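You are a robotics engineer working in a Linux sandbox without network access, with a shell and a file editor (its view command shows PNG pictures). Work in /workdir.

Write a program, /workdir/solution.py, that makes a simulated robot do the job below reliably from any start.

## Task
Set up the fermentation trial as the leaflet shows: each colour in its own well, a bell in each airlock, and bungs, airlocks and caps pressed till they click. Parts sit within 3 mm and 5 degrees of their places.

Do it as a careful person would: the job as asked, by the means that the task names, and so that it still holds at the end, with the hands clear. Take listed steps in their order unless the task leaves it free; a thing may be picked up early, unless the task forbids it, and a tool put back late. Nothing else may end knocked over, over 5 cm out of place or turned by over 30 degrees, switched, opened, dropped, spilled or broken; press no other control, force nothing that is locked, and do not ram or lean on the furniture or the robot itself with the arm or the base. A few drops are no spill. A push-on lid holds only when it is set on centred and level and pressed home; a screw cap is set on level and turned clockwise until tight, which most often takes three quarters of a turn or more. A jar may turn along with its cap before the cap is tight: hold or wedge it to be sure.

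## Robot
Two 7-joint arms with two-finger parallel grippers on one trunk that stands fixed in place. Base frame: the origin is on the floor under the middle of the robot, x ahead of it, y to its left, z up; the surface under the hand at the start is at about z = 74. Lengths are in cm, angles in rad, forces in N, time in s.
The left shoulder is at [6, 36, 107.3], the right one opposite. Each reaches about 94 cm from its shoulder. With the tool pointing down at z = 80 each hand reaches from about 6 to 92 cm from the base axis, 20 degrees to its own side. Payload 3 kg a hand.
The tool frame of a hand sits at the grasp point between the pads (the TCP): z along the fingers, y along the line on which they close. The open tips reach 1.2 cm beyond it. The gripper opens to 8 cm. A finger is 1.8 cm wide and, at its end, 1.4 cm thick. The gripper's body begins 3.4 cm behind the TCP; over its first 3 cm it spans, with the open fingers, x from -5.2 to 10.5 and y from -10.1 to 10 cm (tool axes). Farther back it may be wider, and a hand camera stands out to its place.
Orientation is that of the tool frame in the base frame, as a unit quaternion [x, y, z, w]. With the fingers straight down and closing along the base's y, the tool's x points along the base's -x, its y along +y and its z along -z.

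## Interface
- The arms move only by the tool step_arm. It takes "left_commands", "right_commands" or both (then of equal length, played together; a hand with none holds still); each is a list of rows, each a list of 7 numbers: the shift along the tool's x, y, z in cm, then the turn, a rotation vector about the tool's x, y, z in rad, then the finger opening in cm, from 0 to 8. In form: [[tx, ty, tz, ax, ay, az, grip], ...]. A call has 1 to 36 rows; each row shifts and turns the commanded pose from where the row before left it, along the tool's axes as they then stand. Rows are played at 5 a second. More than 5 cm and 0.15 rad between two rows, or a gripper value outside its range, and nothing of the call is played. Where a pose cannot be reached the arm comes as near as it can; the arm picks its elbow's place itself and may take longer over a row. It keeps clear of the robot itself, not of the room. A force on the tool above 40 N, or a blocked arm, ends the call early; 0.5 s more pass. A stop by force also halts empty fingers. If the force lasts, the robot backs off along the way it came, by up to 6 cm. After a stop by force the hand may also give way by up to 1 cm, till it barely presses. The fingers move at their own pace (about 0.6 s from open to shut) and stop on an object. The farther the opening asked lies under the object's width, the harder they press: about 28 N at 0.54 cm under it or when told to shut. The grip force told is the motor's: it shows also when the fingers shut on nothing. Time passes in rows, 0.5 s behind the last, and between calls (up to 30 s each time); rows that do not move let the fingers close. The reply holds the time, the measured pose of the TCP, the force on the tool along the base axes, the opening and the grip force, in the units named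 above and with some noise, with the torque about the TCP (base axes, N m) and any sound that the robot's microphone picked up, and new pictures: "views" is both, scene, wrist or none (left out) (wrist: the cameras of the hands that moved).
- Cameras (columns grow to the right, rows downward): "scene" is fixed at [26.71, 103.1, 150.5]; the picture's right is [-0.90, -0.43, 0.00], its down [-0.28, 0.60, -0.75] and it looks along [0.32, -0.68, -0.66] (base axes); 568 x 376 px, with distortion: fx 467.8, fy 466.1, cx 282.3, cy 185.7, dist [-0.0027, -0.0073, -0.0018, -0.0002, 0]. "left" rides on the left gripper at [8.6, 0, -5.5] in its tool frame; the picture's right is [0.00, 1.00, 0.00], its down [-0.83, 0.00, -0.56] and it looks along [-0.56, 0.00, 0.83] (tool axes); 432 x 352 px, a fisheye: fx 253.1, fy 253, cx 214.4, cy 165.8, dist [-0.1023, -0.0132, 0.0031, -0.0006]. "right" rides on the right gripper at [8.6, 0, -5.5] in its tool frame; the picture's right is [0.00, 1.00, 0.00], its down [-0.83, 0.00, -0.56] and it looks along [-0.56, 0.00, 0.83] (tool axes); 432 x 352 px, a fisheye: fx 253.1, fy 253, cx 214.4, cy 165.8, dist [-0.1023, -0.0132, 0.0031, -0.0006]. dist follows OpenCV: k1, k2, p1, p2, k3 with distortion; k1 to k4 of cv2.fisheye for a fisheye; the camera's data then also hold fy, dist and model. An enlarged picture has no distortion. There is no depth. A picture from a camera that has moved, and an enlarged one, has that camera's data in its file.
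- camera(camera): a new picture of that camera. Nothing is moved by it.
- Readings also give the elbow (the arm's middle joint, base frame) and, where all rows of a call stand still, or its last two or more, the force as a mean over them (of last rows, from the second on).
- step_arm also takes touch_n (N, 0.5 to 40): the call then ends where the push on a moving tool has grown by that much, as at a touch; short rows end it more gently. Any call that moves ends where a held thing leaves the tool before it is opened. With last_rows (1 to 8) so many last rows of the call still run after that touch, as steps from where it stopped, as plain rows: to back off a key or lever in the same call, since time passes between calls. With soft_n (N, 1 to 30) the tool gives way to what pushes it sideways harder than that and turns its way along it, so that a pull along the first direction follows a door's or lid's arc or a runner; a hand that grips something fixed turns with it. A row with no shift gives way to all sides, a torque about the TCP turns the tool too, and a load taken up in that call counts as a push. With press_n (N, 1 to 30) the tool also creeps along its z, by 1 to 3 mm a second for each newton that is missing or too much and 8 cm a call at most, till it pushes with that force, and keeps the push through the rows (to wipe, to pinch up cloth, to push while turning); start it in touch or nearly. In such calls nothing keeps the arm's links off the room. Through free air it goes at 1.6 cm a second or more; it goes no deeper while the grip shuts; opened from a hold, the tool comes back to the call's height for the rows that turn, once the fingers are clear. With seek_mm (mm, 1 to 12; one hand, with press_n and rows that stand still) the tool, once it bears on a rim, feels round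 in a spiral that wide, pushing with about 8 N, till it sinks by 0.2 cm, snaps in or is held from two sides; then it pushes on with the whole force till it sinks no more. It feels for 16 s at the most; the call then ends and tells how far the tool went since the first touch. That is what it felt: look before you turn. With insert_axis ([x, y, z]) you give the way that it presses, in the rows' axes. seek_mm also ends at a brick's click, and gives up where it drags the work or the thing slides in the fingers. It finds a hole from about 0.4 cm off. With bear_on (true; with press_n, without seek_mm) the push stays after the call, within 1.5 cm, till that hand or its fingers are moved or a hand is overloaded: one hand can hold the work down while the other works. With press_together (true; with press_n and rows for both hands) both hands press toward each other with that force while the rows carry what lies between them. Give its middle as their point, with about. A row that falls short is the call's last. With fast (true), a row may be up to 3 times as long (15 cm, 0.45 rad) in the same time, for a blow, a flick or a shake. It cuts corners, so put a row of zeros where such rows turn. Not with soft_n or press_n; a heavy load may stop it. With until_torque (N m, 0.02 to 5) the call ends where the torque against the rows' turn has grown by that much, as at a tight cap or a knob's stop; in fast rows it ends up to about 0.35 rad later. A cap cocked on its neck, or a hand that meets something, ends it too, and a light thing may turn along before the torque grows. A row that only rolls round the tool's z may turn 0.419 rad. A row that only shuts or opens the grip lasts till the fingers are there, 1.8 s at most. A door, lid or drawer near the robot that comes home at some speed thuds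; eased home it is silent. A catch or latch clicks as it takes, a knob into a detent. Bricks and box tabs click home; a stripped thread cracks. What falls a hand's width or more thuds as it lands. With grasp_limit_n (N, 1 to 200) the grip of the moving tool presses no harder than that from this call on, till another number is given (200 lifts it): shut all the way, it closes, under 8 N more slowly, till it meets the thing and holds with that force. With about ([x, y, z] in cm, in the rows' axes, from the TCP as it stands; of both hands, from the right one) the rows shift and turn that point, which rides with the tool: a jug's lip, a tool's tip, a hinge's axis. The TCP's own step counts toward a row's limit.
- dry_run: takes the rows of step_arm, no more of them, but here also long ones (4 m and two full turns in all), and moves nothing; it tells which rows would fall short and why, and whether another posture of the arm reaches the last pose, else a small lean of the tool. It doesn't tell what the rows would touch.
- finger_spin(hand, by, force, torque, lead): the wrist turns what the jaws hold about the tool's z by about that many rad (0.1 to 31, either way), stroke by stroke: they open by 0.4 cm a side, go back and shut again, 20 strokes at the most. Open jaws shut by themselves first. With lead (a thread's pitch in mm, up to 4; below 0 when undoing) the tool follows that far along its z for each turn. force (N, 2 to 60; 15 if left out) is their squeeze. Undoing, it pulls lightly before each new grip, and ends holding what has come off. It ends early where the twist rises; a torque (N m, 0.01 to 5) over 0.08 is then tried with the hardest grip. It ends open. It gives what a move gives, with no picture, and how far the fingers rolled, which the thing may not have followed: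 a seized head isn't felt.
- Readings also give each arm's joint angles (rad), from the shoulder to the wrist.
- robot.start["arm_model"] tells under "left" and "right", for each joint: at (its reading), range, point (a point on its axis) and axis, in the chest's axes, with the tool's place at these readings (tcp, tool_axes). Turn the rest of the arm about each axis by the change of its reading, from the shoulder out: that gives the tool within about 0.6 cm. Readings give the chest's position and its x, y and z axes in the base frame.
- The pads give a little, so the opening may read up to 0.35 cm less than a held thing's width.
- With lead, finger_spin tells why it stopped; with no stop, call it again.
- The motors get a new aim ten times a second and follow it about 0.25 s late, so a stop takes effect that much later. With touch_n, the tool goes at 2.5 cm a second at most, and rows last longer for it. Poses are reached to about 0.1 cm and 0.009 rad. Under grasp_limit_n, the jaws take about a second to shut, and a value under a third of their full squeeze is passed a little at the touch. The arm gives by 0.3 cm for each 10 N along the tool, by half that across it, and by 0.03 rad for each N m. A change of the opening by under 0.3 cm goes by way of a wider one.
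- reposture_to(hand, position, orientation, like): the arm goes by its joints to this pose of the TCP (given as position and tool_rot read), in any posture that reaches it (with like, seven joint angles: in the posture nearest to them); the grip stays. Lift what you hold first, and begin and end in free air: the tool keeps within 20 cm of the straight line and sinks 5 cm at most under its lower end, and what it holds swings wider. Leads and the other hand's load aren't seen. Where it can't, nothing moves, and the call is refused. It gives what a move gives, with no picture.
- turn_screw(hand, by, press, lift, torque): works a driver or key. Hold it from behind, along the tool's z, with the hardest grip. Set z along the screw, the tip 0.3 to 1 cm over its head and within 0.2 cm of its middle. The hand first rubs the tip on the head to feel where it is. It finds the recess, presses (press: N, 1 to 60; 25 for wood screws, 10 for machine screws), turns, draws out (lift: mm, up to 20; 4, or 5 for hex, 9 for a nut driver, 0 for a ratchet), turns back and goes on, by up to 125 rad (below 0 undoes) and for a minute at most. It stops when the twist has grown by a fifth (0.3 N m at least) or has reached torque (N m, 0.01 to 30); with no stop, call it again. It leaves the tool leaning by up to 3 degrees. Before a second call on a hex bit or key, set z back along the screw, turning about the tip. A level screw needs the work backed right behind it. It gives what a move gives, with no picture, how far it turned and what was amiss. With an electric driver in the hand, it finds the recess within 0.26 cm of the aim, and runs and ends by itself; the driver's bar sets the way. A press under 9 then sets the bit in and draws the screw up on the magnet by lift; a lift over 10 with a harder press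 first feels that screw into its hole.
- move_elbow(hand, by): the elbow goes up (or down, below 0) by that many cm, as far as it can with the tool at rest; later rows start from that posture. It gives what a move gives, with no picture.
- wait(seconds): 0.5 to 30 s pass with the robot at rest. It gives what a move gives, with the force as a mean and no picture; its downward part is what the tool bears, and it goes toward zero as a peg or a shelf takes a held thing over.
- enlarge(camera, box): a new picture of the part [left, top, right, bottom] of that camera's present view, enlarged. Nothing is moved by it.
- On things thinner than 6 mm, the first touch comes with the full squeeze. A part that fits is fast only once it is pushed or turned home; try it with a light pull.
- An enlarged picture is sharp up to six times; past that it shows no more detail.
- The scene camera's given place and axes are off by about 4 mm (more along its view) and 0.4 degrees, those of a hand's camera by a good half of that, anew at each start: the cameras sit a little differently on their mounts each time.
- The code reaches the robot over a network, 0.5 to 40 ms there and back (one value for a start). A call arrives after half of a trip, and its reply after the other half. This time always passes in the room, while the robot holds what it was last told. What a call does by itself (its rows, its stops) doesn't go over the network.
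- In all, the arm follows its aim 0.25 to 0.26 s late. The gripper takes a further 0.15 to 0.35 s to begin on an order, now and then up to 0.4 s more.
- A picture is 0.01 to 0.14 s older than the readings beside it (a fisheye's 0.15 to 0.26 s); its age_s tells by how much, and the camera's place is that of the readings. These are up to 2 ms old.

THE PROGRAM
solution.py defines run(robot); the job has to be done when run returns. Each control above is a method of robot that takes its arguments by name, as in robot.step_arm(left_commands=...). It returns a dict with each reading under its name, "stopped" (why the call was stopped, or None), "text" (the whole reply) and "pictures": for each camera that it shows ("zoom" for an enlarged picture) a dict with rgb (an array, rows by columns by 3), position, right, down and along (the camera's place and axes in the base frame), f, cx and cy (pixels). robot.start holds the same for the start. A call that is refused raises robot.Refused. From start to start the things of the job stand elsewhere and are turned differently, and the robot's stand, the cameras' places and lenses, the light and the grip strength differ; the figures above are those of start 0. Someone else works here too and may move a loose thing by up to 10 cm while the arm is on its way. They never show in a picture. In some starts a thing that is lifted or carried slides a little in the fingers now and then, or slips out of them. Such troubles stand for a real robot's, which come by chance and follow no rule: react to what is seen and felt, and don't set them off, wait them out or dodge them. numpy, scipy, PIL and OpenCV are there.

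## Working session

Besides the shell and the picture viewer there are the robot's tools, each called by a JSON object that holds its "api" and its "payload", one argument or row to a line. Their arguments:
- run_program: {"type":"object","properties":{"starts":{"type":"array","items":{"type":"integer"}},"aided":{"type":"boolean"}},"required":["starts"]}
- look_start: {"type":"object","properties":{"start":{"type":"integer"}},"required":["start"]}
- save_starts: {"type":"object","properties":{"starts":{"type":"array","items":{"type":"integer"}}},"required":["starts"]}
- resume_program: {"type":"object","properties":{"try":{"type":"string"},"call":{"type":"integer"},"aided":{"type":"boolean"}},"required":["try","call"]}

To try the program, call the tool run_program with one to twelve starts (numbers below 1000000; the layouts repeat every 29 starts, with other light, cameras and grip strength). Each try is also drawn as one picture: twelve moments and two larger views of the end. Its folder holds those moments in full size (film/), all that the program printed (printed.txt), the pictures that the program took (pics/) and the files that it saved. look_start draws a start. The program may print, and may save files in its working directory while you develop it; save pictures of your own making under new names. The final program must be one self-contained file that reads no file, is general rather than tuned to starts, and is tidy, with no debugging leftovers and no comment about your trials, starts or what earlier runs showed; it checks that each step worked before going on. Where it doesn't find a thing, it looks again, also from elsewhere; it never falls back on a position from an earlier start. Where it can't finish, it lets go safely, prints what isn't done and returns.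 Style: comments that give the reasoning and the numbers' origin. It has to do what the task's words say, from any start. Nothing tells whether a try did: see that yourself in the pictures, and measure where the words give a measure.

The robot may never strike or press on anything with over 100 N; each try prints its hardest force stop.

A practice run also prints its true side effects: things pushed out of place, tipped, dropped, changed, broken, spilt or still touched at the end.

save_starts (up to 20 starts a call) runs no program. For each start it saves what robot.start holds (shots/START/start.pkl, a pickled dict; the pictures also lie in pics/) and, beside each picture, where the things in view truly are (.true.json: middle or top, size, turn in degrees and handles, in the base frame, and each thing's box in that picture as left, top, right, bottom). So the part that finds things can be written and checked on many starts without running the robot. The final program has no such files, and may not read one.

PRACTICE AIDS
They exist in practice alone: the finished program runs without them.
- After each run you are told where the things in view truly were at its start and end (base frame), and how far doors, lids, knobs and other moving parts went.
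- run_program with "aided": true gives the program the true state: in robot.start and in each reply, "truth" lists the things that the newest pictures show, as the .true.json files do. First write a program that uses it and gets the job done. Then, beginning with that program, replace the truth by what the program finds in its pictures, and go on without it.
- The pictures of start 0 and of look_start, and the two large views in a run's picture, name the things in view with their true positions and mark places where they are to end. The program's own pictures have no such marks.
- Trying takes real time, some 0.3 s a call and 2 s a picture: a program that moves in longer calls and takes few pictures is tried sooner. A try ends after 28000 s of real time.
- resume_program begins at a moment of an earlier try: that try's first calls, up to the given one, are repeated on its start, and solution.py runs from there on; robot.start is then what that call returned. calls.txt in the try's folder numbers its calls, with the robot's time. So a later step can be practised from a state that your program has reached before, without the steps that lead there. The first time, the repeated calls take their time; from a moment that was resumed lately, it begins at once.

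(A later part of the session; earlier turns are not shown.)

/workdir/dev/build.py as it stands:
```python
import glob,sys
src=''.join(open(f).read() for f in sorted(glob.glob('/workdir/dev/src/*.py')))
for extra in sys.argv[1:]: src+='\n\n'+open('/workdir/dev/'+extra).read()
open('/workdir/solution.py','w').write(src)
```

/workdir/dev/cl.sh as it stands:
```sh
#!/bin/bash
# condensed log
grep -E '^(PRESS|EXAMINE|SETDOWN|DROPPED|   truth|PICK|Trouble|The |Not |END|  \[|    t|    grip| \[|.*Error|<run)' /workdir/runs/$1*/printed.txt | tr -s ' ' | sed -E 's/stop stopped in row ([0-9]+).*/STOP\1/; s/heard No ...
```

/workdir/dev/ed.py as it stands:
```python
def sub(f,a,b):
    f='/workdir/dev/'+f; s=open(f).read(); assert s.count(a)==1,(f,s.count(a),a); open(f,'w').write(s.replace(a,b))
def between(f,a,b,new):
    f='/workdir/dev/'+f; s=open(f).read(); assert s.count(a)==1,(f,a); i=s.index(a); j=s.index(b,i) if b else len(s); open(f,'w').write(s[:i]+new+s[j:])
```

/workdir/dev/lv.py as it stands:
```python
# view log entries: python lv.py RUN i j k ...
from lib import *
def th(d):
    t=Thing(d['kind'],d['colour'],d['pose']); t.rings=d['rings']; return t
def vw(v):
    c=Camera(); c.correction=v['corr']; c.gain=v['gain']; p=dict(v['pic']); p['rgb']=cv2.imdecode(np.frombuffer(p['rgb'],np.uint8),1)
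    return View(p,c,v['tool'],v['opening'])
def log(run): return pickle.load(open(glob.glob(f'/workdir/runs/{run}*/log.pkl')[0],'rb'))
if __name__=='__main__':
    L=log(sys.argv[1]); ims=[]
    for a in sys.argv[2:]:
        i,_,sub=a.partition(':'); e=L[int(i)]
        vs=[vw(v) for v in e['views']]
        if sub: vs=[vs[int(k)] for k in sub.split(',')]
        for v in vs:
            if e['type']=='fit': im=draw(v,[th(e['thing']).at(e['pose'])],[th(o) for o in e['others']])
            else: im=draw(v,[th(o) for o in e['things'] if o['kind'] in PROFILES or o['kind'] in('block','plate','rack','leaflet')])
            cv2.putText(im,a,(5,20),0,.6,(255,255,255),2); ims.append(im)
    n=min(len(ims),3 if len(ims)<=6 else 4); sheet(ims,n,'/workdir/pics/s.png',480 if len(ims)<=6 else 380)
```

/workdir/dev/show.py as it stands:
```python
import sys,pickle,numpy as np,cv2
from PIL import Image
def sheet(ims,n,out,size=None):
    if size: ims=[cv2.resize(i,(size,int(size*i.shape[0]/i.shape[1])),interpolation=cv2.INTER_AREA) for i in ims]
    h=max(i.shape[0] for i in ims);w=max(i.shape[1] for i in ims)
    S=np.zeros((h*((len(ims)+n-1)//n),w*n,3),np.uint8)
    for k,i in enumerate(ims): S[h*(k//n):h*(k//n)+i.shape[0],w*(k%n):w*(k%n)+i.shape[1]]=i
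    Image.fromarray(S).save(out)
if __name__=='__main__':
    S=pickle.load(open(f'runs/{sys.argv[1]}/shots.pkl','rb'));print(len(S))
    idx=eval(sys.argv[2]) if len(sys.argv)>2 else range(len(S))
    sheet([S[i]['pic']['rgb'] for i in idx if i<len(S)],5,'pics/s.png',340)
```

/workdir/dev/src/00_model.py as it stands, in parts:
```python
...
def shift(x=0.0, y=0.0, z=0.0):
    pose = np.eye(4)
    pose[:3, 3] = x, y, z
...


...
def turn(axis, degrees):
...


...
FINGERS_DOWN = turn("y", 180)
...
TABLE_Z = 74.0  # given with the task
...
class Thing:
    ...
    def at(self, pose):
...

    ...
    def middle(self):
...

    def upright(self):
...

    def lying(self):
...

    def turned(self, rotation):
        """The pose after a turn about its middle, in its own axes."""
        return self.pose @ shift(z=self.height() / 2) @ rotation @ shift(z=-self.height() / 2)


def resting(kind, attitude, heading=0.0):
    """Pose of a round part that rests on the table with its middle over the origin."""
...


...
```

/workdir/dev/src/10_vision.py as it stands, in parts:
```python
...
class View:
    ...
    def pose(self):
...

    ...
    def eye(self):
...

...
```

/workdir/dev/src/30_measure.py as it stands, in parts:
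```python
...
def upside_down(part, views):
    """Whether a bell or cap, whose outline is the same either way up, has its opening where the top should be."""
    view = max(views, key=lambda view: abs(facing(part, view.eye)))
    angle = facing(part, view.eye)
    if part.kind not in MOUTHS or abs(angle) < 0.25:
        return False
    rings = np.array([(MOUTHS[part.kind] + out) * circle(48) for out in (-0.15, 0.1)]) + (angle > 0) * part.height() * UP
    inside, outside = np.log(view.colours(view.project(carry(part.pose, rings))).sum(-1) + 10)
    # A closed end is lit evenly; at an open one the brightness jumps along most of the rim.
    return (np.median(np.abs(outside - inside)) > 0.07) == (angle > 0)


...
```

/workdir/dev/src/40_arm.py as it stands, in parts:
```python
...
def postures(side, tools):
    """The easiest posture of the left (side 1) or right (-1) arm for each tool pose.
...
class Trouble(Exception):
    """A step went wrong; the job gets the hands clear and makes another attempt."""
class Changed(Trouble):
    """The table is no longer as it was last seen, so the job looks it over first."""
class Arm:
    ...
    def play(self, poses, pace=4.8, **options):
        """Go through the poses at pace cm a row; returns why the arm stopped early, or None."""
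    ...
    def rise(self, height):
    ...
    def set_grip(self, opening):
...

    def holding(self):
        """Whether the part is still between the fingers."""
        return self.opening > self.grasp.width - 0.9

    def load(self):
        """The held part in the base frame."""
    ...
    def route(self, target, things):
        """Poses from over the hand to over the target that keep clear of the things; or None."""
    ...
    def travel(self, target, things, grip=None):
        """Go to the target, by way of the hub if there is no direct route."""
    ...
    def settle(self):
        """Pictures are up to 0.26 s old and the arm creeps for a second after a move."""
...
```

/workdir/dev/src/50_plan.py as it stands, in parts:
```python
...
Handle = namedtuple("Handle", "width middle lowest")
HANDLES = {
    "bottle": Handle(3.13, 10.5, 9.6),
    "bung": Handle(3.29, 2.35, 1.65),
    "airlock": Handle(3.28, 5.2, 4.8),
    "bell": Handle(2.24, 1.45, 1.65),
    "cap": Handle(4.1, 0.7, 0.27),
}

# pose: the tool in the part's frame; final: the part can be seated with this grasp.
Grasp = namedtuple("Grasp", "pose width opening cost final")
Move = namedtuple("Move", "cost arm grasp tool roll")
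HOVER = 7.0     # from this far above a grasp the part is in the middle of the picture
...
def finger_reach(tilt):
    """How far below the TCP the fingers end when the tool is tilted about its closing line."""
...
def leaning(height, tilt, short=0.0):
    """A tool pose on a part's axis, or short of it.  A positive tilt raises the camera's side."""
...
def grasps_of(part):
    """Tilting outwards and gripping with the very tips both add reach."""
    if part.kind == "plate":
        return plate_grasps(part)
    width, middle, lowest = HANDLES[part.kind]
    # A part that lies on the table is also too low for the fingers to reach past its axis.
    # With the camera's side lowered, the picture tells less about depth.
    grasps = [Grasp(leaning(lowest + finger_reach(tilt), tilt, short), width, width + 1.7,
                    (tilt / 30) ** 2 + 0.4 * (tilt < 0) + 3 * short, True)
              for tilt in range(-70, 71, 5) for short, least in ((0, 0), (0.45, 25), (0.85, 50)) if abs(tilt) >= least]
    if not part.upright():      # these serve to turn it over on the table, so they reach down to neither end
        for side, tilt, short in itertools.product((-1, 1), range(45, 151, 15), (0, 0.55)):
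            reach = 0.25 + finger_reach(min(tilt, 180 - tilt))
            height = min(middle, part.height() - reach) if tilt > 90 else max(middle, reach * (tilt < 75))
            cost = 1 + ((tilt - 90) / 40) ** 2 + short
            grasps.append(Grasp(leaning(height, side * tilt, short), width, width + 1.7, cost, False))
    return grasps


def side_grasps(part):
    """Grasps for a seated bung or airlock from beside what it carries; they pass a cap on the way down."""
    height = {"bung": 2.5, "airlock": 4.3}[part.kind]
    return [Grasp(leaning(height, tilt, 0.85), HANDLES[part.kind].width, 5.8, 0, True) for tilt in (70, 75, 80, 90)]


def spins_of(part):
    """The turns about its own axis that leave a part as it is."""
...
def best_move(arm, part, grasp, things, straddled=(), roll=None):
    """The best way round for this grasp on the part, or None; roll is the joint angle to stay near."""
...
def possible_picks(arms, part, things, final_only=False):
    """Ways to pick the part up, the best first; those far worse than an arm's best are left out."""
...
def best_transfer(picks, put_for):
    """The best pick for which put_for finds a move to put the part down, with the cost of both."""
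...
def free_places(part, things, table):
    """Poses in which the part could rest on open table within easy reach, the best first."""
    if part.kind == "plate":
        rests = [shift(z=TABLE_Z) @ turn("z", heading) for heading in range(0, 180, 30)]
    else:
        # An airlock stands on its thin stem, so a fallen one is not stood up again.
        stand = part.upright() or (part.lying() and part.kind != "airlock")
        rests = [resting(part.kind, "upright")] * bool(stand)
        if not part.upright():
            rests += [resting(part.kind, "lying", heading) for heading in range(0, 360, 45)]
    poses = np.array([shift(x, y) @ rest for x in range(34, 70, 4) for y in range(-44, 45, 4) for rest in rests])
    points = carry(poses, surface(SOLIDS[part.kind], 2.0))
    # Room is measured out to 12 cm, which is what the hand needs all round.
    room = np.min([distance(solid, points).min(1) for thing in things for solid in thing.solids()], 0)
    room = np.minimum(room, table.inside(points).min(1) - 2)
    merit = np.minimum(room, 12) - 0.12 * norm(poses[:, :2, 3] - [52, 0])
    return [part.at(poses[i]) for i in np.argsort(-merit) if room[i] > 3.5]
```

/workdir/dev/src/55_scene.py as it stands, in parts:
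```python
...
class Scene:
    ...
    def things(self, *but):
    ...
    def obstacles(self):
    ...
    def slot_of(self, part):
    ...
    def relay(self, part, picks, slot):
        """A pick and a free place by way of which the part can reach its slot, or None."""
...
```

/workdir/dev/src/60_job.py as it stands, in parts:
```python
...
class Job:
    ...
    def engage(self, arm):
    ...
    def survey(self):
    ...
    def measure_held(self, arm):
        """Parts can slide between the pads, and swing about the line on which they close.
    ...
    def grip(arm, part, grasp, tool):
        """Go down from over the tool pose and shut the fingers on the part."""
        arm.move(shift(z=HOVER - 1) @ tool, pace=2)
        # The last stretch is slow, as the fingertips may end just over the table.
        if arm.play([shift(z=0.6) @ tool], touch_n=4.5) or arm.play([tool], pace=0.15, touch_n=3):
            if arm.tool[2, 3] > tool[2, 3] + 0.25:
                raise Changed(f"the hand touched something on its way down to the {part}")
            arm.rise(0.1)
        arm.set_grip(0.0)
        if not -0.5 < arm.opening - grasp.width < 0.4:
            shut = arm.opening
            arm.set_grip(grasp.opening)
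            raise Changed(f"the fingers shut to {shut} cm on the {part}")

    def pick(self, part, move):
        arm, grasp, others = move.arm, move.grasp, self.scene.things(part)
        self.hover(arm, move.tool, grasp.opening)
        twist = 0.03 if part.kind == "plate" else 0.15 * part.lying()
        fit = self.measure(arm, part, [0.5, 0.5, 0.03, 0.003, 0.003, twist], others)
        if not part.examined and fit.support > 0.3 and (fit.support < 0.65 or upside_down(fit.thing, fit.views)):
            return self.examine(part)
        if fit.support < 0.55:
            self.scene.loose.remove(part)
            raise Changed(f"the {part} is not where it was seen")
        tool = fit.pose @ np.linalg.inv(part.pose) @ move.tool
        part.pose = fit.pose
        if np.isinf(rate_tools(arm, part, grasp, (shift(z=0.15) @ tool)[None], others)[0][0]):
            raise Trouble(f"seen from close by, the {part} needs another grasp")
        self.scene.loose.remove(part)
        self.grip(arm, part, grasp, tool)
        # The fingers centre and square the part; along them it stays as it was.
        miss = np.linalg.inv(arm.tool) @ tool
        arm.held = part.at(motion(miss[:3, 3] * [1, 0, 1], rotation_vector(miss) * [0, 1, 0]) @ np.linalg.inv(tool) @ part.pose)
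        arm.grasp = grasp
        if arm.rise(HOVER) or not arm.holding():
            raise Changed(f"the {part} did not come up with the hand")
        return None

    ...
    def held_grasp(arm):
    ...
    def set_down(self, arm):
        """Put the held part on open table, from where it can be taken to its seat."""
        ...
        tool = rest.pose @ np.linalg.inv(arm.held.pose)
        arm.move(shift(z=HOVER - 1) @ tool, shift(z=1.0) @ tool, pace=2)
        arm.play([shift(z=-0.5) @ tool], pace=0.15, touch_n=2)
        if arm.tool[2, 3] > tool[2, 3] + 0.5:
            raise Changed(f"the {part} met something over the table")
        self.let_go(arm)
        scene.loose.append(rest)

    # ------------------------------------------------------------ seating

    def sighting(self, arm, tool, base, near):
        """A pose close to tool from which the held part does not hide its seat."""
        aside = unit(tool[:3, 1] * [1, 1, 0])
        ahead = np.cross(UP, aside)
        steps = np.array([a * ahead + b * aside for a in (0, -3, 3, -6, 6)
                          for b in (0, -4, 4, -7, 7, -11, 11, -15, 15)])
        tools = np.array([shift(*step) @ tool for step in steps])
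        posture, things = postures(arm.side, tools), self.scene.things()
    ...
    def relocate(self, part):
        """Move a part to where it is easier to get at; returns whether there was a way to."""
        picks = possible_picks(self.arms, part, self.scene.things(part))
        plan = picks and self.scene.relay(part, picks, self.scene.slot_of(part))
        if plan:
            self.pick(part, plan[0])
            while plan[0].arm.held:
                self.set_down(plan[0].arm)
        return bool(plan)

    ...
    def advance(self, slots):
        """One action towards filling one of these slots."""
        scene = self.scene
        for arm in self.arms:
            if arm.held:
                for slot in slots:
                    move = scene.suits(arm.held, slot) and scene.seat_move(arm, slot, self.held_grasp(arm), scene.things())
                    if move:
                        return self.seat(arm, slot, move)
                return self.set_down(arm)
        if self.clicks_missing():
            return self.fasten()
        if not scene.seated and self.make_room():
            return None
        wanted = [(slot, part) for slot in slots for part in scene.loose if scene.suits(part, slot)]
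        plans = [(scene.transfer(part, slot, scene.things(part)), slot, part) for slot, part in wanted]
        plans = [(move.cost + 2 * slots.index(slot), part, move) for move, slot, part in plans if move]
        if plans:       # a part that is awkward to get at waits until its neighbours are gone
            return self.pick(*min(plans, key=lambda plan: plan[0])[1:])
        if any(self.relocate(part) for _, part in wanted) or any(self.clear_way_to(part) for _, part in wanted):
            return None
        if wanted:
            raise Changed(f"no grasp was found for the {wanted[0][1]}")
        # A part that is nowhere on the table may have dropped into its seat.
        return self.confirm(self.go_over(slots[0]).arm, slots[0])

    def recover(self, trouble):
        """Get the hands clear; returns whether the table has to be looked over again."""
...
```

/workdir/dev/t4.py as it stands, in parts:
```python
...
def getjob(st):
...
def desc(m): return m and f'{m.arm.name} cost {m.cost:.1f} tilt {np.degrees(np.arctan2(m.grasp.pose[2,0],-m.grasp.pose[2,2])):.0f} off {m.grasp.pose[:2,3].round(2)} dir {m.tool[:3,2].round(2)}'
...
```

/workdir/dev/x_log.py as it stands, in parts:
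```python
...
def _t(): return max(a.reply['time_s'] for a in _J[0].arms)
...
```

```bash
cd /workdir/dev; cat > /tmp/d.py <<'E'
import sys; sys.path.insert(0,'/workdir/dev')
from t4 import *
job=getjob(5); sc=job.scene
for kind in('cap','bell'):
  part=sorted((p for p in sc.loose if p.kind==kind),key=lambda p:p.pose[0,3])[0]; things=sc.things(part)
  for tilt in (-50,-40,-30,30,40,50):
    g=[g for g in grasps_of(part) if abs(np.degrees(np.arctan2(g.pose[2,0],-g.pose[2,2]))-tilt)<1][0]
    ms=[m for m in (best_move(a,part,g,things) for a in job.arms) if m]
    out=[]
    for phi in(135,150,165,180):
      for h in (10,14,18,22,26,30):
        if any(best_move(m.arm,part.at(shift(x,y,TABLE_Z+h)@turn('z',hd)@turn('y',phi)),g,[]) for m in ms for x,y in((55,-10),(55,20),(42,0)) for hd in range(0,360,90)): out.append((phi,h)); break
    print(kind,tilt,len(ms),out)
E
python /tmp/d.py
```

```text
cap -50 0 []
cap -40 0 []
cap -30 0 []
cap 30 2 [(135, 18), (150, 22), (165, 26), (180, 30)]
cap 40 2 [(135, 18), (150, 18), (165, 22), (180, 26)]
cap 50 2 [(135, 14), (150, 18), (165, 22), (180, 26)]
bell -50 0 []
bell -40 0 []
bell -30 2 [(135, 18), (150, 22), (165, 26), (180, 30)]
bell 30 2 [(135, 18), (150, 22), (165, 26), (180, 30)]
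bell 40 0 []
bell 50 0 []
```

```bash
cd /workdir/dev; cat > x_flip.py <<'E'
# stress test: turn caps and bells over, forget about it, then do the job
_w0=Job.work
def _drop(s,part):
    sc=s.scene; things=sc.things(part); tilt=50 if part.kind=='cap' else 30
    gs=[g for g in grasps_of(part) if abs(np.degrees(np.arctan2(g.pose[2,0],-g.pose[2,2]))-tilt) in(0,) or abs(np.degrees(np.arctan2(g.pose[2,0],-g.pose[2,2]))-tilt)<11]
    picks=[m for m in (best_move(a,part,g,things) for a in s.arms for g in gs) if m]
    for phi,h in ((165,22),(165,26),(150,22),(180,30)):
        goals=[shift(*r.pose[:2,3],TABLE_Z+h)@turn('z',hd)@turn('y',phi) for r in free_places(part,things,sc.table)[:30:6] for hd in range(0,360,60)]
        plans=[(m,g) for g in goals for m in [best_transfer(sorted(picks,key=lambda m:m.cost)[:4],lambda p:best_move(p.arm,part.at(g),p.grasp,things))] if m]
        if plans: break
    if not plans: return print('NO DROP',part)
    m,g=min(plans,key=lambda p:p[0].cost); a=m.arm; part.examined=True; s.pick(part,m)
    t=best_move(a,part.at(g),m.grasp,things).tool
    try: a.travel(t,sc.obstacles())
    except Trouble as e: print('drop trouble',e)
    sc.loose.append(part.at(shift(*a.load().middle()[:2],TABLE_Z))); print('DROPPED',part,a.load().pose[:3,2].round(2),a.load().middle().round()); a.set_grip(8); a.held=None; a.rise(6)
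def _work(s):
    s.survey(); sc=s.scene
    of=lambda kind:sorted((p for p in sc.loose if p.kind==kind),key=lambda p:p.pose[0,3])
    for p in of('cap')+of('bell')[:2]:
        try: _drop(s,p)
        except Trouble as t: s.recover(t)
    sc.loose=[]; sc.complete=False; s.surveys=0; print('MESS DONE',_t())
    _w0(s)
Job.work=_work
E
python build.py x_log.py x_flip.py; sed -i 's/print(.\\n.\*3+. .\*1500)/print(" "*1400)/' x_log.py; grep -n "1400" x_log.py; python build.py x_log.py x_flip.py
```

```text
59:        print(" "*1400)
```

{"api": "run_program", "payload": {
  "starts": [37,40,41],
  "aided": true
}}

```text
start 37: the program ran to its end; ended at 1215 s after 600 calls; force stops 0; side effects: none; picture: runs/030_start37/film.png
truly, at the start (base frame, cm): bottle block middle [56.9, -0.1, 79.9], turned 44.0 degrees; neck plate middle [76.8, -2.9, 76.0], turned -90.0 degrees; red label bottle middle [68.0, 28.6, 79.9], turned 157.0 degrees; airlock bell middle [66.8, -35.8, 75.4], turned -160.0 degrees; green label bottle middle [69.7, 43.2, 79.9], turned 103.0 degrees; airlock bell middle [48.9, -22.1, 75.4], turned 67.0 degrees; blue label bottle middle [85.5, 37.5, 79.9], turned -134.0 degrees; airlock bell middle [69.3, -23.6, 75.4], turned -108.0 degrees; red bung middle [75.7, 19.9, 75.5], turned 97.0 degrees; red airlock middle [58.8, -35.1, 77.7], turned 12.0 degrees; red dust cap middle [51.8, -44.2, 74.7], turned -42.0 degrees; green bung middle [55.7, 26.7, 75.5], turned 179.0 degrees; green airlock middle [93.7, -31.5, 77.7], turned -30.0 degrees; green dust cap middle [63.5, -21.9, 74.7], turned -15.0 degrees; blue bung middle [75.6, 26.3, 75.5], turned 121.0 degrees; blue airlock middle [45.5, -28.1, 77.7], turned -166.0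 degrees
truly, at the end (base frame, cm): bottle block middle [56.9, -0.1, 79.9], turned 44.0 degrees; neck plate middle [56.8, 0.0, 84.2], turned -136.0 degrees; red label bottle middle [50.7, -6.0, 80.7], turned 63.0 degrees; airlock bell middle [56.8, -0.1, 91.0], turned -127.0 degrees; green label bottle middle [56.9, -0.1, 80.7], turned 45.0 degrees; airlock bell middle [62.9, 5.7, 91.0], turned 145.0 degrees; blue label bottle middle [62.9, 5.8, 80.7], turned -126.0 degrees; airlock bell middle [50.7, -5.9, 91.0], turned -91.0 degrees; red bung middle [50.7, -6.0, 86.6], turned 75.0 degrees; red airlock middle [50.7, -6.0, 89.6], turned 50.0 degrees; red dust cap middle [50.7, -6.0, 93.2], turned 38.0 degrees; green bung middle [56.9, -0.1, 86.6], turned 155.0 degrees; green airlock middle [56.9, -0.1, 89.6], turned -136.0 degrees; green dust cap middle [56.9, -0.1, 93.2], turned 11.0 degrees; blue bung middle [62.9, 5.8, 86.6], turned 99.0 degrees; blue airlock middle [62.9, 5.8, 89.6], turned -150.0 degrees
 open 5.74 heard None stop None
    t1182 right {'touch_n': 3} left [-0.06  0.04  0.01] F [-0.3, 0.3, 0.4] open 5.74 heard None stop None
    grip 3.98
  [145] t1191 measure_held blue cap sup 1.00/45 d [-0.01  0.   -0.01] r [ 0.001 -0.002  0.   ] at [63.48  8.6  97.95]
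  [146] t1191 measure_held blue cap sup 1.00/45 d [-0.01  0.   -0.01] r [ 0.001 -0.002  0.   ] at [63.48  8.6  97.95]
  [147] t1191 seat blue airlock sup 0.88/153 d [-0.03  0.03 -0.03] r [ 0.    -0.001 -0.   ] at [63.    6.03 89.5 ]
    t1195 right {'touch_n': 6} left [-0.1  -0.17 -1.66] F [0.6, -0.3, -0.6] open 3.98 heard None stop stopped in row 7 (right hand): the force on the tool changed by as much as was asked; the commanded pose now l
    t1205 right {'press_n': 8, 'seek_mm': 4} left [ 0.38 -0.15  0.68] F [0.5, -0.1, -2.0] open 3.98 heard snap stop stopped in row 3 (right hand): it sank and bears again, or is held from two sides; the commanded pose is now t
  [148] t1209 inspect blue cap sup 1.00/63 d [-0.03 -0.12  0.01] r [-0.005 -0.003  0.   ] at [62.97  5.92 93.13]
The trial is set up.
                                                                                                                                                                                                                                                                                                                                                                                                                                                                                                                                                                                                                                                                                                                                                                                                                                                                                                                                                                                                                                                                                                                                                                                                                                                                                                                                                                                                                                                        
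END seated 16 cpu 237

start 40: the program ran to its end; ended at 1447 s after 721 calls; force stops 0; side effects: none; picture: runs/030_start40/film.png
truly, at the start (base frame, cm): bottle block middle [66.8, 18.6, 79.9], turned -90.0 degrees; neck plate middle [77.7, 19.6, 76.0], turned -89.0 degrees; red label bottle middle [47.2, 60.7, 79.9], turned 122.0 degrees; airlock bell middle [55.7, -5.8, 75.4], turned 108.0 degrees; green label bottle middle [61.8, 58.1, 79.9], turned -75.0 degrees; airlock bell middle [61.0, -7.1, 75.4], turned 171.0 degrees; blue label bottle middle [51.5, 22.5, 79.9], turned 139.0 degrees; airlock bell middle [45.2, 11.7, 75.4], turned 64.0 degrees; red bung middle [58.5, 41.6, 75.5], turned 3.0 degrees; red airlock middle [68.7, -2.2, 77.7], turned -158.0 degrees; red dust cap middle [48.0, -21.1, 74.7], turned 74.0 degrees; green bung middle [76.3, 39.5, 75.5], turned 25.0 degrees; green airlock middle [62.7, -13.9, 77.7], turned 10.0 degrees; green dust cap middle [56.4, -0.1, 74.7], turned 10.0 degrees; blue bung middle [49.7, 38.1, 75.5], turned -109.0 degrees; blue airlock middle [89.6, -17.8, 77.7], turned 2.0 degrees
truly, at the end (base frame, cm): bottle block middle [66.8, 18.6, 79.9], turned -90.0 degrees; neck plate middle [66.8, 18.5, 84.2], turned -89.0 degrees; red label bottle middle [66.7, 27.1, 80.7], turned 31.0 degrees; airlock bell middle [66.8, 10.1, 91.0], turned -84.0 degrees; green label bottle middle [66.8, 18.6, 80.7], turned -116.0 degrees; airlock bell middle [66.9, 18.7, 91.0], turned -157.0 degrees; blue label bottle middle [66.8, 10.1, 80.7], turned 139.0 degrees; airlock bell middle [66.8, 27.2, 91.0], turned -24.0 degrees; red bung middle [66.7, 27.1, 86.6], turned -9.0 degrees; red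 airlock middle [66.7, 27.1, 89.6], turned -133.0 degrees; red dust cap middle [66.7, 27.1, 93.2], turned 104.0 degrees; green bung middle [66.8, 18.6, 86.6], turned 8.0 degrees; green airlock middle [66.8, 18.6, 89.6], turned 40.0 degrees; green dust cap middle [18.3, -10.2, 5.3], turned 165.0 degrees; blue bung middle [66.8, 10.1, 86.6], turned -133.0 degrees; blue airlock middle [66.8, 10.1, 89.6], turned 26.0 degrees
0.46 -11.16  74.82]
  [131] t1301 fit_fallen blue cap sup 0.98/187 d [0.02 0.11 0.09] r [-0.002 -0.013 -0.   ] at [ 40.41 -11.35  74.79]
EXAMINE t1301 [131] blue cap [ 40.4 -11.5  74.7] [0. 0. 1.] score 0.77 -> [ 40.41 -11.35  74.79] [ 0.01 -0.   -1.  ]
   truth []
    grip 5.74
Trouble t1301 Changed no grasp was found for the blue cap
Trying again: no grasp was found for the blue cap.
 [135] LOCATE 1 blue cap [ 40.4 -11.4] 0.74
PICK t1378 blue cap at [ 40.4 -11.4  74.7] left cost 0.1 tilt -0 off [0. 0.] final True roll -0.3
  [137] t1400 pick blue cap sup 0.98/63 d [0.1  0.25 0.09] r [-0.001 -0.    -0.   ] at [ 40.47 -11.17  74.79]
  [138] t1427 fit_fallen blue cap sup 0.98/188 d [0.03 0.08 0.1 ] r [ 0.009 -0.004 -0.   ] at [ 40.4  -11.34  74.8 ]
EXAMINE t1427 [138] blue cap [ 40.4 -11.4  74.7] [0. 0. 1.] score 0.74 -> [ 40.4  -11.34  74.8 ] [ 0.    0.01 -1.  ]
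   truth []
    grip 5.75
Trouble t1427 Changed no grasp was found for the blue cap
Trying again: no grasp was found for the blue cap.
Not in place: the cap of the green well, the cap of the blue well.
                                                                                                                                                                                                                                                                                                                                                                                                                                                                                                                                                                                                                                                                                                                                                                                                                                                                                                                                                                                                                                                                                                                                                                                                                                                                                                                                                                                                                                                        
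END seated 14 cpu 234

start 41: the program ran to its end; ended at 1360 s after 686 calls; force stops 0; side effects: none; picture: runs/030_start41/film.png
truly, at the start (base frame, cm): bottle block middle [61.3, 13.6, 79.9], turned -90.0 degrees; neck plate middle [78.5, 15.0, 76.0], turned -90.0 degrees; red label bottle middle [73.0, 47.6, 79.9], turned 103.0 degrees; airlock bell middle [84.5, -22.7, 75.4], turned 129.0 degrees; green label bottle middle [66.1, 64.9, 79.9], turned -29.0 degrees; airlock bell middle [51.2, 15.2, 75.4], turned 28.0 degrees; blue label bottle middle [70.9, 20.0, 79.9], turned -86.0 degrees; airlock bell middle [71.2, 3.0, 75.4], turned -12.0 degrees; red bung middle [56.0, 39.7, 75.5], turned -131.0 degrees; red airlock middle [87.2, -9.1, 77.7], turned -132.0 degrees; red dust cap middle [44.0, -13.9, 74.7], turned -85.0 degrees; green bung middle [73.9, 54.8, 75.5], turned 171.0 degrees; green airlock middle [78.2, -35.3, 77.7], turned 9.0 degrees; green dust cap middle [64.4, -27.2, 74.7], turned 101.0 degrees; blue bung middle [68.5, 34.6, 75.5], turned 70.0 degrees; blue airlock middle [67.8, -19.2, 77.7], turned 79.0 degrees
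truly, at the end (base frame, cm): bottle block middle [61.3, 13.6, 79.9], turned -90.0 degrees; neck plate middle [61.3, 13.6, 84.2], turned -90.0 degrees; red label bottle middle [61.2, 22.1, 80.7], turned 61.0 degrees; airlock bell middle [61.3, 13.6, 91.0], turned 159.0 degrees; green label bottle middle [61.2, 13.6, 80.7], turned -83.0 degrees; airlock bell middle [61.5, 5.0, 91.0], turned 28.0 degrees; blue label bottle middle [61.3, 5.1, 80.7], turned -140.0 degrees; airlock bell middle [61.3, 22.2, 91.0], turned 17.0 degrees; red bung middle [61.2, 22.1, 86.6], turned -156.0 degrees; red airlock middle [61.2, 22.1, 89.6], turned -144.0 degrees; red dust cap middle [61.2, 22.1, 93.2], turned -60.0 degrees; green bung middle [61.2, 13.6, 86.6], turned 133.0 degrees; green airlock middle [61.2, 13.6, 89.6], turned 57.0 degrees; green dust cap middle [61.2, 13.6, 93.2], turned 132.0 degrees; blue bung middle [61.3, 5.1, 86.6], turned 33.0 degrees; blue airlock middle [61.3, 5.1, 89.6], turned 103.0 degrees
 0.17 -0.03  0.04] r [ 0.    -0.001 -0.   ] at [39.49 22.18 74.74]
  [128] t1227 fit_fallen blue cap sup 0.99/189 d [-0.    0.05  0.12] r [-0.013 -0.006  0.002] at [39.32 22.26 74.82]
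EXAMINE t1227 [128] blue cap [39.3 22.2 74.7] [0. 0. 1.] score 0.77 -> [39.32 22.26 74.82] [ 0.01 -0.01 -1.  ]
   truth []
    grip 5.76
Trouble t1227 Changed no grasp was found for the blue cap
Trying again: no grasp was found for the blue cap.
 [132] LOCATE 1 blue cap [39.3 22.3] 0.74
PICK t1301 blue cap at [39.3 22.3 74.7] right cost 0.2 tilt -0 off [0. 0.] final True roll 0.5
  [134] t1316 pick blue cap sup 1.00/63 d [ 0.22 -0.08  0.06] r [-0.    -0.001 -0.   ] at [39.49 22.18 74.76]
  [135] t1345 fit_fallen blue cap sup 0.99/189 d [0.06 0.01 0.16] r [-0.031  0.003  0.002] at [39.33 22.26 74.86]
EXAMINE t1345 [135] blue cap [39.3 22.3 74.7] [0. 0. 1.] score 0.74 -> [39.33 22.26 74.86] [-0.   -0.03 -1.  ]
   truth []
    grip 5.77
Trouble t1345 Changed no grasp was found for the blue cap
Trying again: no grasp was found for the blue cap.
Not in place: the cap of the blue well.
                                                                                                                                                                                                                                                                                                                                                                                                                                                                                                                                                                                                                                                                                                                                                                                                                                                                                                                                                                                                                                                                                                                                                                                                                                                                                                                                                                                                                                                        
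END seated 15 cpu 266
```

```bash
cd /workdir/dev; for s in 37 40 41; do echo == $s; ./cl.sh 030_start$s 200 | grep -E 'Trouble|EXAMINE|truth|SETDOWN|DROPPED|SHORT|END|Not |final False'; grep -E 'NO DROP|MESS|drop trouble' ../runs/030_start$s/printed.txt; done; python t14.py 030 2>&1 | cut -c1-110; cat t13.py
```

```text
== 37
DROPPED red cap [-0.13 -0.22 -0.97] [ 42. -44. 95.]
Trouble t223 Changed something unknown lies near [ 44. -24.]
Trouble t236 Changed something unknown lies near [ 41. -30.]
Trouble t245 Changed something unknown lies near [ 50. -17.]
EXAMINE t345 [30] blue airlock [ 46.8 -22.9 75.7] [0.67 0.74 0. ] score 0.74 -> [ 46.88 -22.64 75.57] [ 0.68 0.74 -0.01]
 truth [('blue airlock', [46.8, -22.7, 75.7], 90)]
Trouble t399 Changed the green bottle did not come up with the hand
EXAMINE t505 [47] blue airlock [ 46.9 -23. 75.7] [0.72 0.69 0. ] score 0.73 -> [ 46.89 -22.63 75.56] [ 0.68 0.74 -0.01]
 truth [('blue airlock', [46.8, -22.7, 75.7], 90)]
PICK t878 blue airlock at [ 46.9 -22.6 75.6] left cost 2.5 tilt 90 off [0.55 0. ] final False roll -1.4
SETDOWN t934 blue airlock [42. 16. 75.7] [-0.71 0.71 0. ]
END seated 16 cpu 237
NO DROP blue cap
MESS DONE 246.7
== 40
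DROPPED blue cap [ 0.13 -0.22 -0.97] [ 42. -12. 95.]
Trouble t222 Changed something unknown lies near [ 39. -11.]
DROPPED green cap [ 0.13 -0.23 -0.96] [ 58. -36. 95.]
DROPPED yellow bell [ 0.26 0. -0.97] [38. 0. 99.]
DROPPED yellow bell [ 0.13 -0.22 -0.97] [34. 16. 99.]
EXAMINE t453 [25] yellow bell [47. 11.3 75.1] [0.07 1. 0. ] score 0.77 -> [47.12 11.48 75.11] [ 0. -1. -0.01]
 truth [('airlock bell', [47.1, 11.3, 75.1], 89)]
PICK t453 plate at [77.8 19.4 76. ] left cost 1.4 tilt -0 off [4.25 0. ] final False roll 0.3
SETDOWN t484 plate [34. 12. 74.4] [0. 0. 1.]
EXAMINE t1017 [111] blue cap [ 40.4 -11.4 74.7] [0. 0. 1.] score 0.78 -> [ 40.4 -11.34 74.78] [ 0.01 0. -1. ]
 truth []
Trouble t1058 Changed no grasp was found for the blue cap
EXAMINE t1179 [124] blue cap [ 40.4 -11.3 74.7] [0. 0. 1.] score 0.74 -> [ 40.4 -11.34 74.78] [ 0.02 -0.01 -1. ]
 truth []
Trouble t1179 Changed no grasp was found for the blue cap
EXAMINE t1301 [131] blue cap [ 40.4 -11.5 74.7] [0. 0. 1.] score 0.77 -> [ 40.41 -11.35 74.79] [ 0.01 -0. -1. ]
 truth []
Trouble t1301 Changed no grasp was found for the blue cap
EXAMINE t1427 [138] blue cap [ 40.4 -11.4 74.7] [0. 0. 1.] score 0.74 -> [ 40.4 -11.34 74.8 ] [ 0. 0.01 -1. ]
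 truth []
Trouble t1427 Changed no grasp was found for the blue cap
Not in place: the cap of the green well, the cap of the blue well.
END seated 14 cpu 234
MESS DONE 345.6
== 41
DROPPED red cap [ 0.13 -0.22 -0.97] [ 46. -16. 95.]
DROPPED blue cap [ 0.13 0.22 -0.97] [42. 28. 95.]
Trouble t278 Changed something unknown lies near [ 37. -19.]
Trouble t300 Changed something unknown lies near [40. 24.]
EXAMINE t968 [108] blue cap [39.3 22.2 74.7] [0. 0. 1.] score 0.78 -> [39.33 22.26 74.84] [ 0.01 -0.03 -1. ]
 truth [('blue dust cap', [39.5, 22.2, 74.7], 180)]
Trouble t1002 Changed no grasp was found for the blue cap
EXAMINE t1118 [121] blue cap [39.3 22.3 74.7] [0. 0. 1.] score 0.74 -> [39.31 22.26 74.83] [ 0.02 0.01 -1. ]
 truth []
Trouble t1118 Changed no grasp was found for the blue cap
EXAMINE t1227 [128] blue cap [39.3 22.2 74.7] [0. 0. 1.] score 0.77 -> [39.32 22.26 74.82] [ 0.01 -0.01 -1. ]
 truth []
Trouble t1227 Changed no grasp was found for the blue cap
EXAMINE t1345 [135] blue cap [39.3 22.3 74.7] [0. 0. 1.] score 0.74 -> [39.33 22.26 74.86] [-0. -0.03 -1. ]
 truth []
Trouble t1345 Changed no grasp was found for the blue cap
Not in place: the cap of the blue well.
END seated 15 cpu 266
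NO DROP yellow bell
MESS DONE 301.4
cap 43 median 0.507
   (0.96, array([0.396, 0.949, 1.075]), '030_start40', 124)
   (0.96, array([0.401, 0.93 , 1.068]), '030_start40', 131)
   (0.96, array([0.443, 0.866, 1.038]), '030_start40', 111)
   (0.99, array([0.644, 0.853, 1.258]), '030_start41', 121)
   (0.95, array([0.731, 0.838, 1.005]), '030_start41', 108)
   (0.95, array([0.69 , 0.824, 0.94 ]), '030_start41', 128)
   (0.99, array([0.714, 0.778, 0.832]), '030_start40', 111)
   (0.99, array([0.727, 0.772, 0.852]), '030_start40', 124)
   (0.96, array([0.481, 0.767, 0.99 ]), '030_start40', 138)
   (0.99, array([0.721, 0.765, 0.809]), '030_start40', 138)
   (0.99, array([0.691, 0.761, 0.807]), '030_start40', 131)
   (0.99, array([0.681, 0.754, 0.81 ]), '030_start41', 108)
bell 14 median 0.012
   (0.8, array([0.341, 0.385, 0.467]), '030_start40', 25)
   (-0.02, array([0.074, 0.084, 0.122]), '030_start40', 104)
   (0.0, array([0.02 , 0.048, 0.072]), '030_start40', 25)
   (0.83, array([0.016, 0.021, 0.025]), '030_start37', 114)
   (0.72, array([0.014, 0.018, 0.022]), '030_start37', 126)
   (-0.79, array([0.008, 0.013, 0.026]), '030_start40', 25)
   (0.74, array([0.009, 0.013, 0.018]), '030_start41', 95)
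   (0.81, array([0.008, 0.011, 0.017]), '030_start37', 120)
   (0.89, array([0.007, 0.01 , 0.014]), '030_start41', 83)
   (0.83, array([0.006, 0.01 , 0.014]), '030_start41', 89)
   (0.91, array([0.004, 0.007, 0.01 ]), '030_start40', 98)
   (0.99, array([0.003, 0.006, 0.008]), '030_start40', 17)
from lv import *
ims=[]
for a in sys.argv[1:]:
    run,i=a.split(':'); v=vw(log(run)[int(i)]['views'][0]); im=np.clip(v.picture['rgb']*v.camera.gain,0,255).astype(np.uint8).copy(); cv2.putText(im,a[4:],(5,25),0,.8,(255,255,255),2); ims.append(im)
sheet(ims,4,'/workdir/pics/s.png',330)
```

```bash
cd /workdir/dev; cat > /tmp/e.py <<'E'
import sys; sys.path.insert(0,'/workdir/dev')
from ed import *
sub('src/00_model.py','''    def turned(self, rotation):''','''    def inverted(self):
        return self.pose[2, 2] < -0.7

    def turned(self, rotation):''')
sub('src/50_plan.py','''    "cap": Handle(4.1, 0.7, 0.27),
}
''','''    "cap": Handle(4.1, 0.7, 0.27),
}
# How far the fingers reach along a part that stands on its head: they stay clear of the
# table, and the stem of an airlock stays clear of the palm.
FEET = {"bung": 2.83, "airlock": 3.9, "bell": 1.4, "cap": 1.13}
''')
between('src/50_plan.py','''    width, middle, lowest = HANDLES[part.kind]
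''','''def side_grasps''','''    width, middle, lowest = HANDLES[part.kind]
    opening = width + 1.7
    if part.inverted() and part.kind in FEET:
        foot = shift(z=FEET[part.kind]) @ turn("x", 180)
        return [Grasp(foot @ leaning(finger_reach(tilt), tilt), width, opening, (tilt / 30) ** 2, False)
                for tilt in range(-20, 31, 10)]
    # A part that lies on the table is too low for the fingers to reach past its axis.
    # With the camera's side lowered, the picture tells less about depth.
    grasps = [Grasp(leaning(lowest + finger_reach(tilt), tilt, short), width, opening,
                    (tilt / 30) ** 2 + 0.4 * (tilt < 0) + 3 * short, True)
              for tilt in range(-70, 71, 5) for short, least in ((0, 0), (0.45, 25), (0.85, 50)) if abs(tilt) >= least]
    if part.lying():        # these serve to turn it on the table, so they reach down to neither end
        for side, tilt, short in itertools.product((-1, 1), range(45, 121, 15), (0, 0.55)):
            reach = 0.25 + finger_reach(min(tilt, 180 - tilt))
            height = min(middle, part.height() - reach) if tilt > 90 else max(middle, reach * (tilt < 75))
            cost = 1 + ((tilt - 90) / 40) ** 2 + short
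            grasps.append(Grasp(leaning(height, side * tilt, short), width, opening, cost, False))
    return grasps


''')
sub('src/50_plan.py','''        stand = part.upright() or (part.lying() and part.kind != "airlock")
        rests = [resting(part.kind, "upright")] * bool(stand)
''','''        rests = [resting(part.kind, "upright")] if part.upright() or part.kind != "airlock" else []
''')
sub('src/30_measure.py','''    # A closed end is lit evenly; at an open one the brightness jumps along most of the rim.
    return (np.median(np.abs(outside - inside)) > 0.07) == (angle > 0)''','''    # A closed end is lit evenly to within 5 %; at an open one the brightness jumps by 18 % or more.
    return (np.median(np.abs(outside - inside)) > 0.11) == (angle > 0)''')
sub('src/40_arm.py','''    def holding(self):''','''    def shut_on(self, part, grasp):
        self.set_grip(0.0)
        shut = self.opening
        if not -0.5 < shut - grasp.width < 0.4:     # the pads give by up to 0.35 cm
            self.set_grip(grasp.opening)
            raise Changed(f"the fingers shut to {shut} cm on the {part}")

    def holding(self):''')
between('src/60_job.py','''        arm.set_grip(0.0)
        if not -0.5''','''    def pick(self''','''        arm.shut_on(part, grasp)

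''')
sub('src/60_job.py','''    # ------------------------------------------------------------ seating
''','''    def hand_over(self, giver):
        """Pass a part that is held by its foot to the other hand, whose fingers close crosswise."""
        taker, things = next(arm for arm in self.arms if arm is not giver), self.scene.obstacles()
        meeting = giver.held.at(shift(48, 0, 110) @ turn("x", 90 * giver.side))      # between the shoulders
        move = best_move(giver, meeting, self.held_grasp(giver), things)
        if not move:
            raise Trouble(f"the {giver.held} cannot be passed to the other hand")
        self.engage(giver)
        giver.travel(move.tool, things)
        giver.settle()
        self.measure_held(giver)
        part = giver.load()
        grasp = min(grasps_of(part.at(np.eye(4))), key=lambda grasp: grasp.cost)
        tools = part.pose @ spins_of(part) @ grasp.pose
        tools = tools[np.abs(tools[:, :3, 1] @ giver.tool[:3, 1]) < 0.06]       # within half a spin's step
        tool = tools[postures(taker.side, tools).strain.argmin()]
        taker.travel(tool @ shift(z=-10), things, grasp.opening)
        try:
            taker.move(tool, pace=0.4, touch_n=3)
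            taker.shut_on(part, grasp)
            taker.held, taker.grasp = part.at(np.linalg.inv(taker.tool) @ part.pose), grasp
            giver.set_grip(giver.grasp.opening)
            giver.held = None
        finally:
            empty = giver if taker.held else taker
            empty.play([empty.command @ shift(z=-10)], pace=1.5)

    # ------------------------------------------------------------ seating
''')
sub('src/60_job.py','''        plan = picks and self.scene.relay(part, picks, self.scene.slot_of(part))
''','''        if picks and part.inverted():
            self.pick(part, picks[0])
            return True
        plan = picks and self.scene.relay(part, picks, self.scene.slot_of(part))
''')
sub('src/60_job.py','''                return self.set_down(arm)
''','''                by_foot = arm.held.upright()        # in the tool frame, whose z runs along the fingers
                return self.hand_over(arm) if by_foot else self.set_down(arm)
''')
E
python /tmp/e.py; cat > /tmp/d.py <<'E'
import sys; sys.path.insert(0,'/workdir/dev')
from t4 import *
job=getjob(5); sc=job.scene
for kind in('cap','bell','bung','airlock'):
  for part in [p for p in sc.loose if p.kind==kind]:
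    things=sc.things(part); p=part.at(shift(*part.pose[:2,3])@resting(kind,'inverted'))
    pk=possible_picks(job.arms,p,things)
    if not pk: print(kind,p.middle().round(),'no pick'); continue
    for m in (pk[0],pk[-1]):
      g=m.arm; t=[a for a in job.arms if a is not g][0]
      meet=p.at(shift(48,0,110)@turn('x',90*g.side)); mv=best_move(g,meet,m.grasp,sc.obstacles(),roll=m.roll)
      g.command=shift(z=7)@m.tool; g.roll=m.roll; g.held=p.at(np.linalg.inv(m.grasp.pose)); r1=g.route(mv.tool,sc.obstacles()); g.held=None
      pp=mv.tool@np.linalg.inv(m.grasp.pose); gr=min(grasps_of(p.at(np.eye(4))),key=lambda g:g.cost)
      tools=pp@spins_of(p)@gr.pose; tools=tools[np.abs(tools[:,:3,1]@mv.tool[:3,1])<.06]; P=postures(t.side,tools); tool=tools[P.strain.argmin()]
      t.command=shift(40,54*t.side,112)@FINGERS_DOWN; t.roll=postures(t.side,t.command[None]).roll[0]
      print(kind,p.middle().round(),desc(m),'| meet',round(mv.cost,1),bool(r1),'x',mv.tool[:3,0].round(1),'taker',P.strain.round(1),tool[:3,0].round(1),bool(t.route(tool@shift(z=-10),sc.obstacles())))
E
python /tmp/d.py
```

```text
cap [ 55. -17.  75.] right cost 0.8 tilt 180 off [ 0. -0.] dir [ 0.  0. -1.] | meet 1.9 True x [-0.2 -0.   1. ] taker [inf 2.4] [-1.  -0.  -0.2] True
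cap [ 55. -17.  75.] right cost 2.0 tilt 160 off [ 0. -0.] dir [ 0.34 -0.04 -0.94] | meet 0.2 True x [0.6 0.3 0.8] taker [2.7 1.7] [-0.8 -0.   0.6] True
cap [59. -4. 75.] left cost 1.4 tilt -160 off [ 0. -0.] dir [-0.14 -0.31 -0.94] | meet 0.4 True x [-0.9  0.3 -0.3] taker [1.7 2.3] [ 0.3 -0.  -1. ] True
cap [59. -4. 75.] left cost 2.2 tilt -150 off [ 0. -0.] dir [ 0.48 -0.15 -0.87] | meet 0.2 True x [-0.5  0.5 -0.7] taker [2.7 1.7] [-0.8  0.   0.6] True
cap [52. -7. 75.] left cost 0.3 tilt 180 off [ 0. -0.] dir [-0.  0. -1.] | meet 2.0 True x [-0.4 -0.  -0.9] taker [inf 1.9] [-0.9  0.   0.4] True
cap [52. -7. 75.] right cost 1.6 tilt 160 off [ 0. -0.] dir [-0.34 -0.04 -0.94] | meet 0.7 True x [-0.   0.3  0.9] taker [inf 2.3] [-1. -0. -0.] True
bell [ 64. -18.  75.] right cost 0.5 tilt 170 off [ 0. -0.] dir [-0.07  0.16 -0.98] | meet 1.3 True x [0.6 0.2 0.8] taker [2.2 2.2] [ 0.8  0.  -0.6] True
bell [ 64. -18.  75.] left cost 5.6 tilt -150 off [ 0. -0.] dir [ 0.37  0.33 -0.87] | meet 0.1 True x [-0.5  0.5 -0.7] taker [2.2 2.2] [ 0.8 -0.  -0.6] True
bell [ 80. -29.  75.] right cost 0.2 tilt 180 off [ 0. -0.] dir [ 0.  0. -1.] | meet 2.0 True x [-1.   0.   0.2] taker [0.9 1.9] [ 0.2 -0.   1. ] True
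bell [ 80. -29.  75.] right cost 1.3 tilt -150 off [ 0. -0.] dir [ 0.05  0.5  -0.87] | meet 0.4 True x [-0.9 -0.5  0.1] taker [1.2 2. ] [ 0.1 -0.   1. ] True
bell [86. -7. 75.] right cost 2.7 tilt -150 off [ 0. -0.] dir [ 0.49  0.1  -0.87] | meet 0.2 True x [ 0.  -0.5 -0.9] taker [1.8 inf] [-1. -0. -0.] True
bell [86. -7. 75.] right cost 2.8 tilt -160 off [ 0. -0.] dir [ 0.33  0.11 -0.94] | meet 0.3 True x [-0.3 -0.3 -0.9] taker [1.4 inf] [-1.  -0.   0.3] True
bung [50. 28. 76.] right cost 0.6 tilt -170 off [ 0. -0.] dir [ 0.1   0.14 -0.98] | meet 1.2 True x [-0.7 -0.2 -0.7] taker [2.2 1.9] [ 0.7  0.  -0.7] True
bung [50. 28. 76.] right cost 1.7 tilt -150 off [ 0. -0.] dir [ 0.49  0.1  -0.87] | meet 0.5 True x [-0.3 -0.5 -0.8] taker [1.4 inf] [-1.  -0.   0.3] True
bung [64. 56. 76.] no pick
bung [70. 47. 76.] left cost 0.8 tilt 180 off [ 0. -0.] dir [ 0. -0. -1.] | meet 2.8 True x [0.3 0.  1. ] taker [1.4 inf] [-1.   0.   0.3] True
bung [70. 47. 76.] left cost 2.2 tilt -150 off [ 0. -0.] dir [-0.4  -0.29 -0.87] | meet 0.7 True x [-0.9  0.5 -0.1] taker [2.1 1.5] [-0.1  0.   1. ] True
airlock [ 46. -21.  78.] left cost 1.3 tilt 170 off [ 0. -0.] dir [ 0.13 -0.12 -0.98] | meet 2.3 True x [ 0.2 -0.2  1. ] taker [1.5 inf] [-1.   0.   0.2] True
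airlock [ 46. -21.  78.] left cost 1.9 tilt -150 off [ 0. -0.] dir [-0.49 -0.1  -0.87] | meet 1.1 True x [-0.8  0.5 -0.4] taker [1.3 1.8] [ 0.4 -0.  -0.9] True
airlock [ 61. -29.  78.] right cost 1.3 tilt -170 off [ 0. -0.] dir [-0.12 -0.13 -0.98] | meet 2.0 True x [-0.9 -0.2 -0.5] taker [0.6 1.4] [-0.5 -0.   0.9] True
airlock [ 61. -29.  78.] left cost 3.2 tilt -160 off [ 0. -0.] dir [ 0.23 -0.25 -0.94] | meet 1.2 True x [-0.4  0.3 -0.9] taker [2.7 1.4] [-0.9  0.   0.4] True
airlock [ 62. -10.  78.] left cost 1.4 tilt -170 off [ 0. -0.] dir [ 0.14 -0.1  -0.98] | meet 2.0 True x [-0.1  0.2 -1. ] taker [inf 1.6] [-1.   0.   0.1] True
airlock [ 62. -10.  78.] left cost 2.1 tilt -150 off [ 0. -0.] dir [ 0.25  0.43 -0.87] | meet 0.9 True x [-0.8  0.5 -0.4] taker [1.3 1.8] [ 0.4 -0.  -0.9] True
```

```bash
cd /workdir/dev; cat > /tmp/d.py <<'E'
import sys; sys.path.insert(0,'/workdir/dev')
from lib import *
for z in (100,106,112,120):
  for x in (22,28,34,40,48,56,64):
    T=np.array([shift(x,0,z)@turn('x',90)@turn('z',s) for s in range(0,360,6)])
    S=postures(1,T).strain; S2=np.minimum(S,np.roll(S,30))
    print(z,x,'best',S.min().round(1),'median of pair',np.median(S2).round(1),'worst',S2.max().round(1),end=' | ')
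  print()
E
python /tmp/d.py
```

```text
100 22 best inf median of pair inf worst inf | 100 28 best inf median of pair inf worst inf | 100 34 best inf median of pair inf worst inf | 100 40 best inf median of pair inf worst inf | 100 48 best 1.4 median of pair 2.3 worst 3.1 | 100 56 best 0.7 median of pair 1.4 worst 2.0 | 100 64 best 0.4 median of pair 0.8 worst 1.5 | 
106 22 best inf median of pair inf worst inf | 106 28 best inf median of pair inf worst inf | 106 34 best inf median of pair inf worst inf | 106 40 best inf median of pair inf worst inf | 106 48 best 1.4 median of pair 2.2 worst 2.9 | 106 56 best 0.6 median of pair 1.3 worst 1.8 | 106 64 best 0.3 median of pair 0.8 worst 1.4 | 
112 22 best inf median of pair inf worst inf | 112 28 best inf median of pair inf worst inf | 112 34 best inf median of pair inf worst inf | 112 40 best inf median of pair inf worst inf | 112 48 best 1.2 median of pair 1.8 worst 2.6 | 112 56 best 0.6 median of pair 1.1 worst 1.7 | 112 64 best 0.3 median of pair 0.7 worst 1.3 | 
120 22 best inf median of pair inf worst inf | 120 28 best inf median of pair inf worst inf | 120 34 best 4.7 median of pair 4.8 worst 4.8 | 120 40 best 1.9 median of pair 2.7 worst inf | 120 48 best 0.8 median of pair 1.3 worst 1.9 | 120 56 best 0.3 median of pair 0.9 worst 1.4 | 120 64 best 0.1 median of pair 0.6 worst 1.0 | 
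```

```bash
cd /workdir/dev; cat > /tmp/e.py <<'E'
import sys; sys.path.insert(0,'/workdir/dev')
from ed import *
sub('src/60_job.py','''        meeting = giver.held.at(shift(48, 0, 110) @ turn("x", 90 * giver.side))      # between the shoulders
''','''        # Here both hands can point inwards with little strain, well above the assembly.
        meeting = giver.held.at(shift(63, 0, 114) @ turn("x", 90 * giver.side))
''')
sub('x_flip.py',"tilt=50 if part.kind=='cap' else 30","tilt=30 if part.kind=='bell' else 45")
sub('x_flip.py',"of('cap')+of('bell')[:2]","of('cap')[:2]+of('bung')[:2]+of('bell')[:1]")
open('x_log.py','a').write('''_ho=Job.hand_over
def _hand(s,g):
    print(f'PRESS t{_t():.0f} HANDOVER',g.held,g.name); _ho(s,g); print('    grip',[(a.opening,a.reply[a.name+'_contact_force']) for a in s.arms])
Job.hand_over=_hand
''')
E
python /tmp/e.py; python build.py x_log.py x_flip.py
```

```text
(no output)
```

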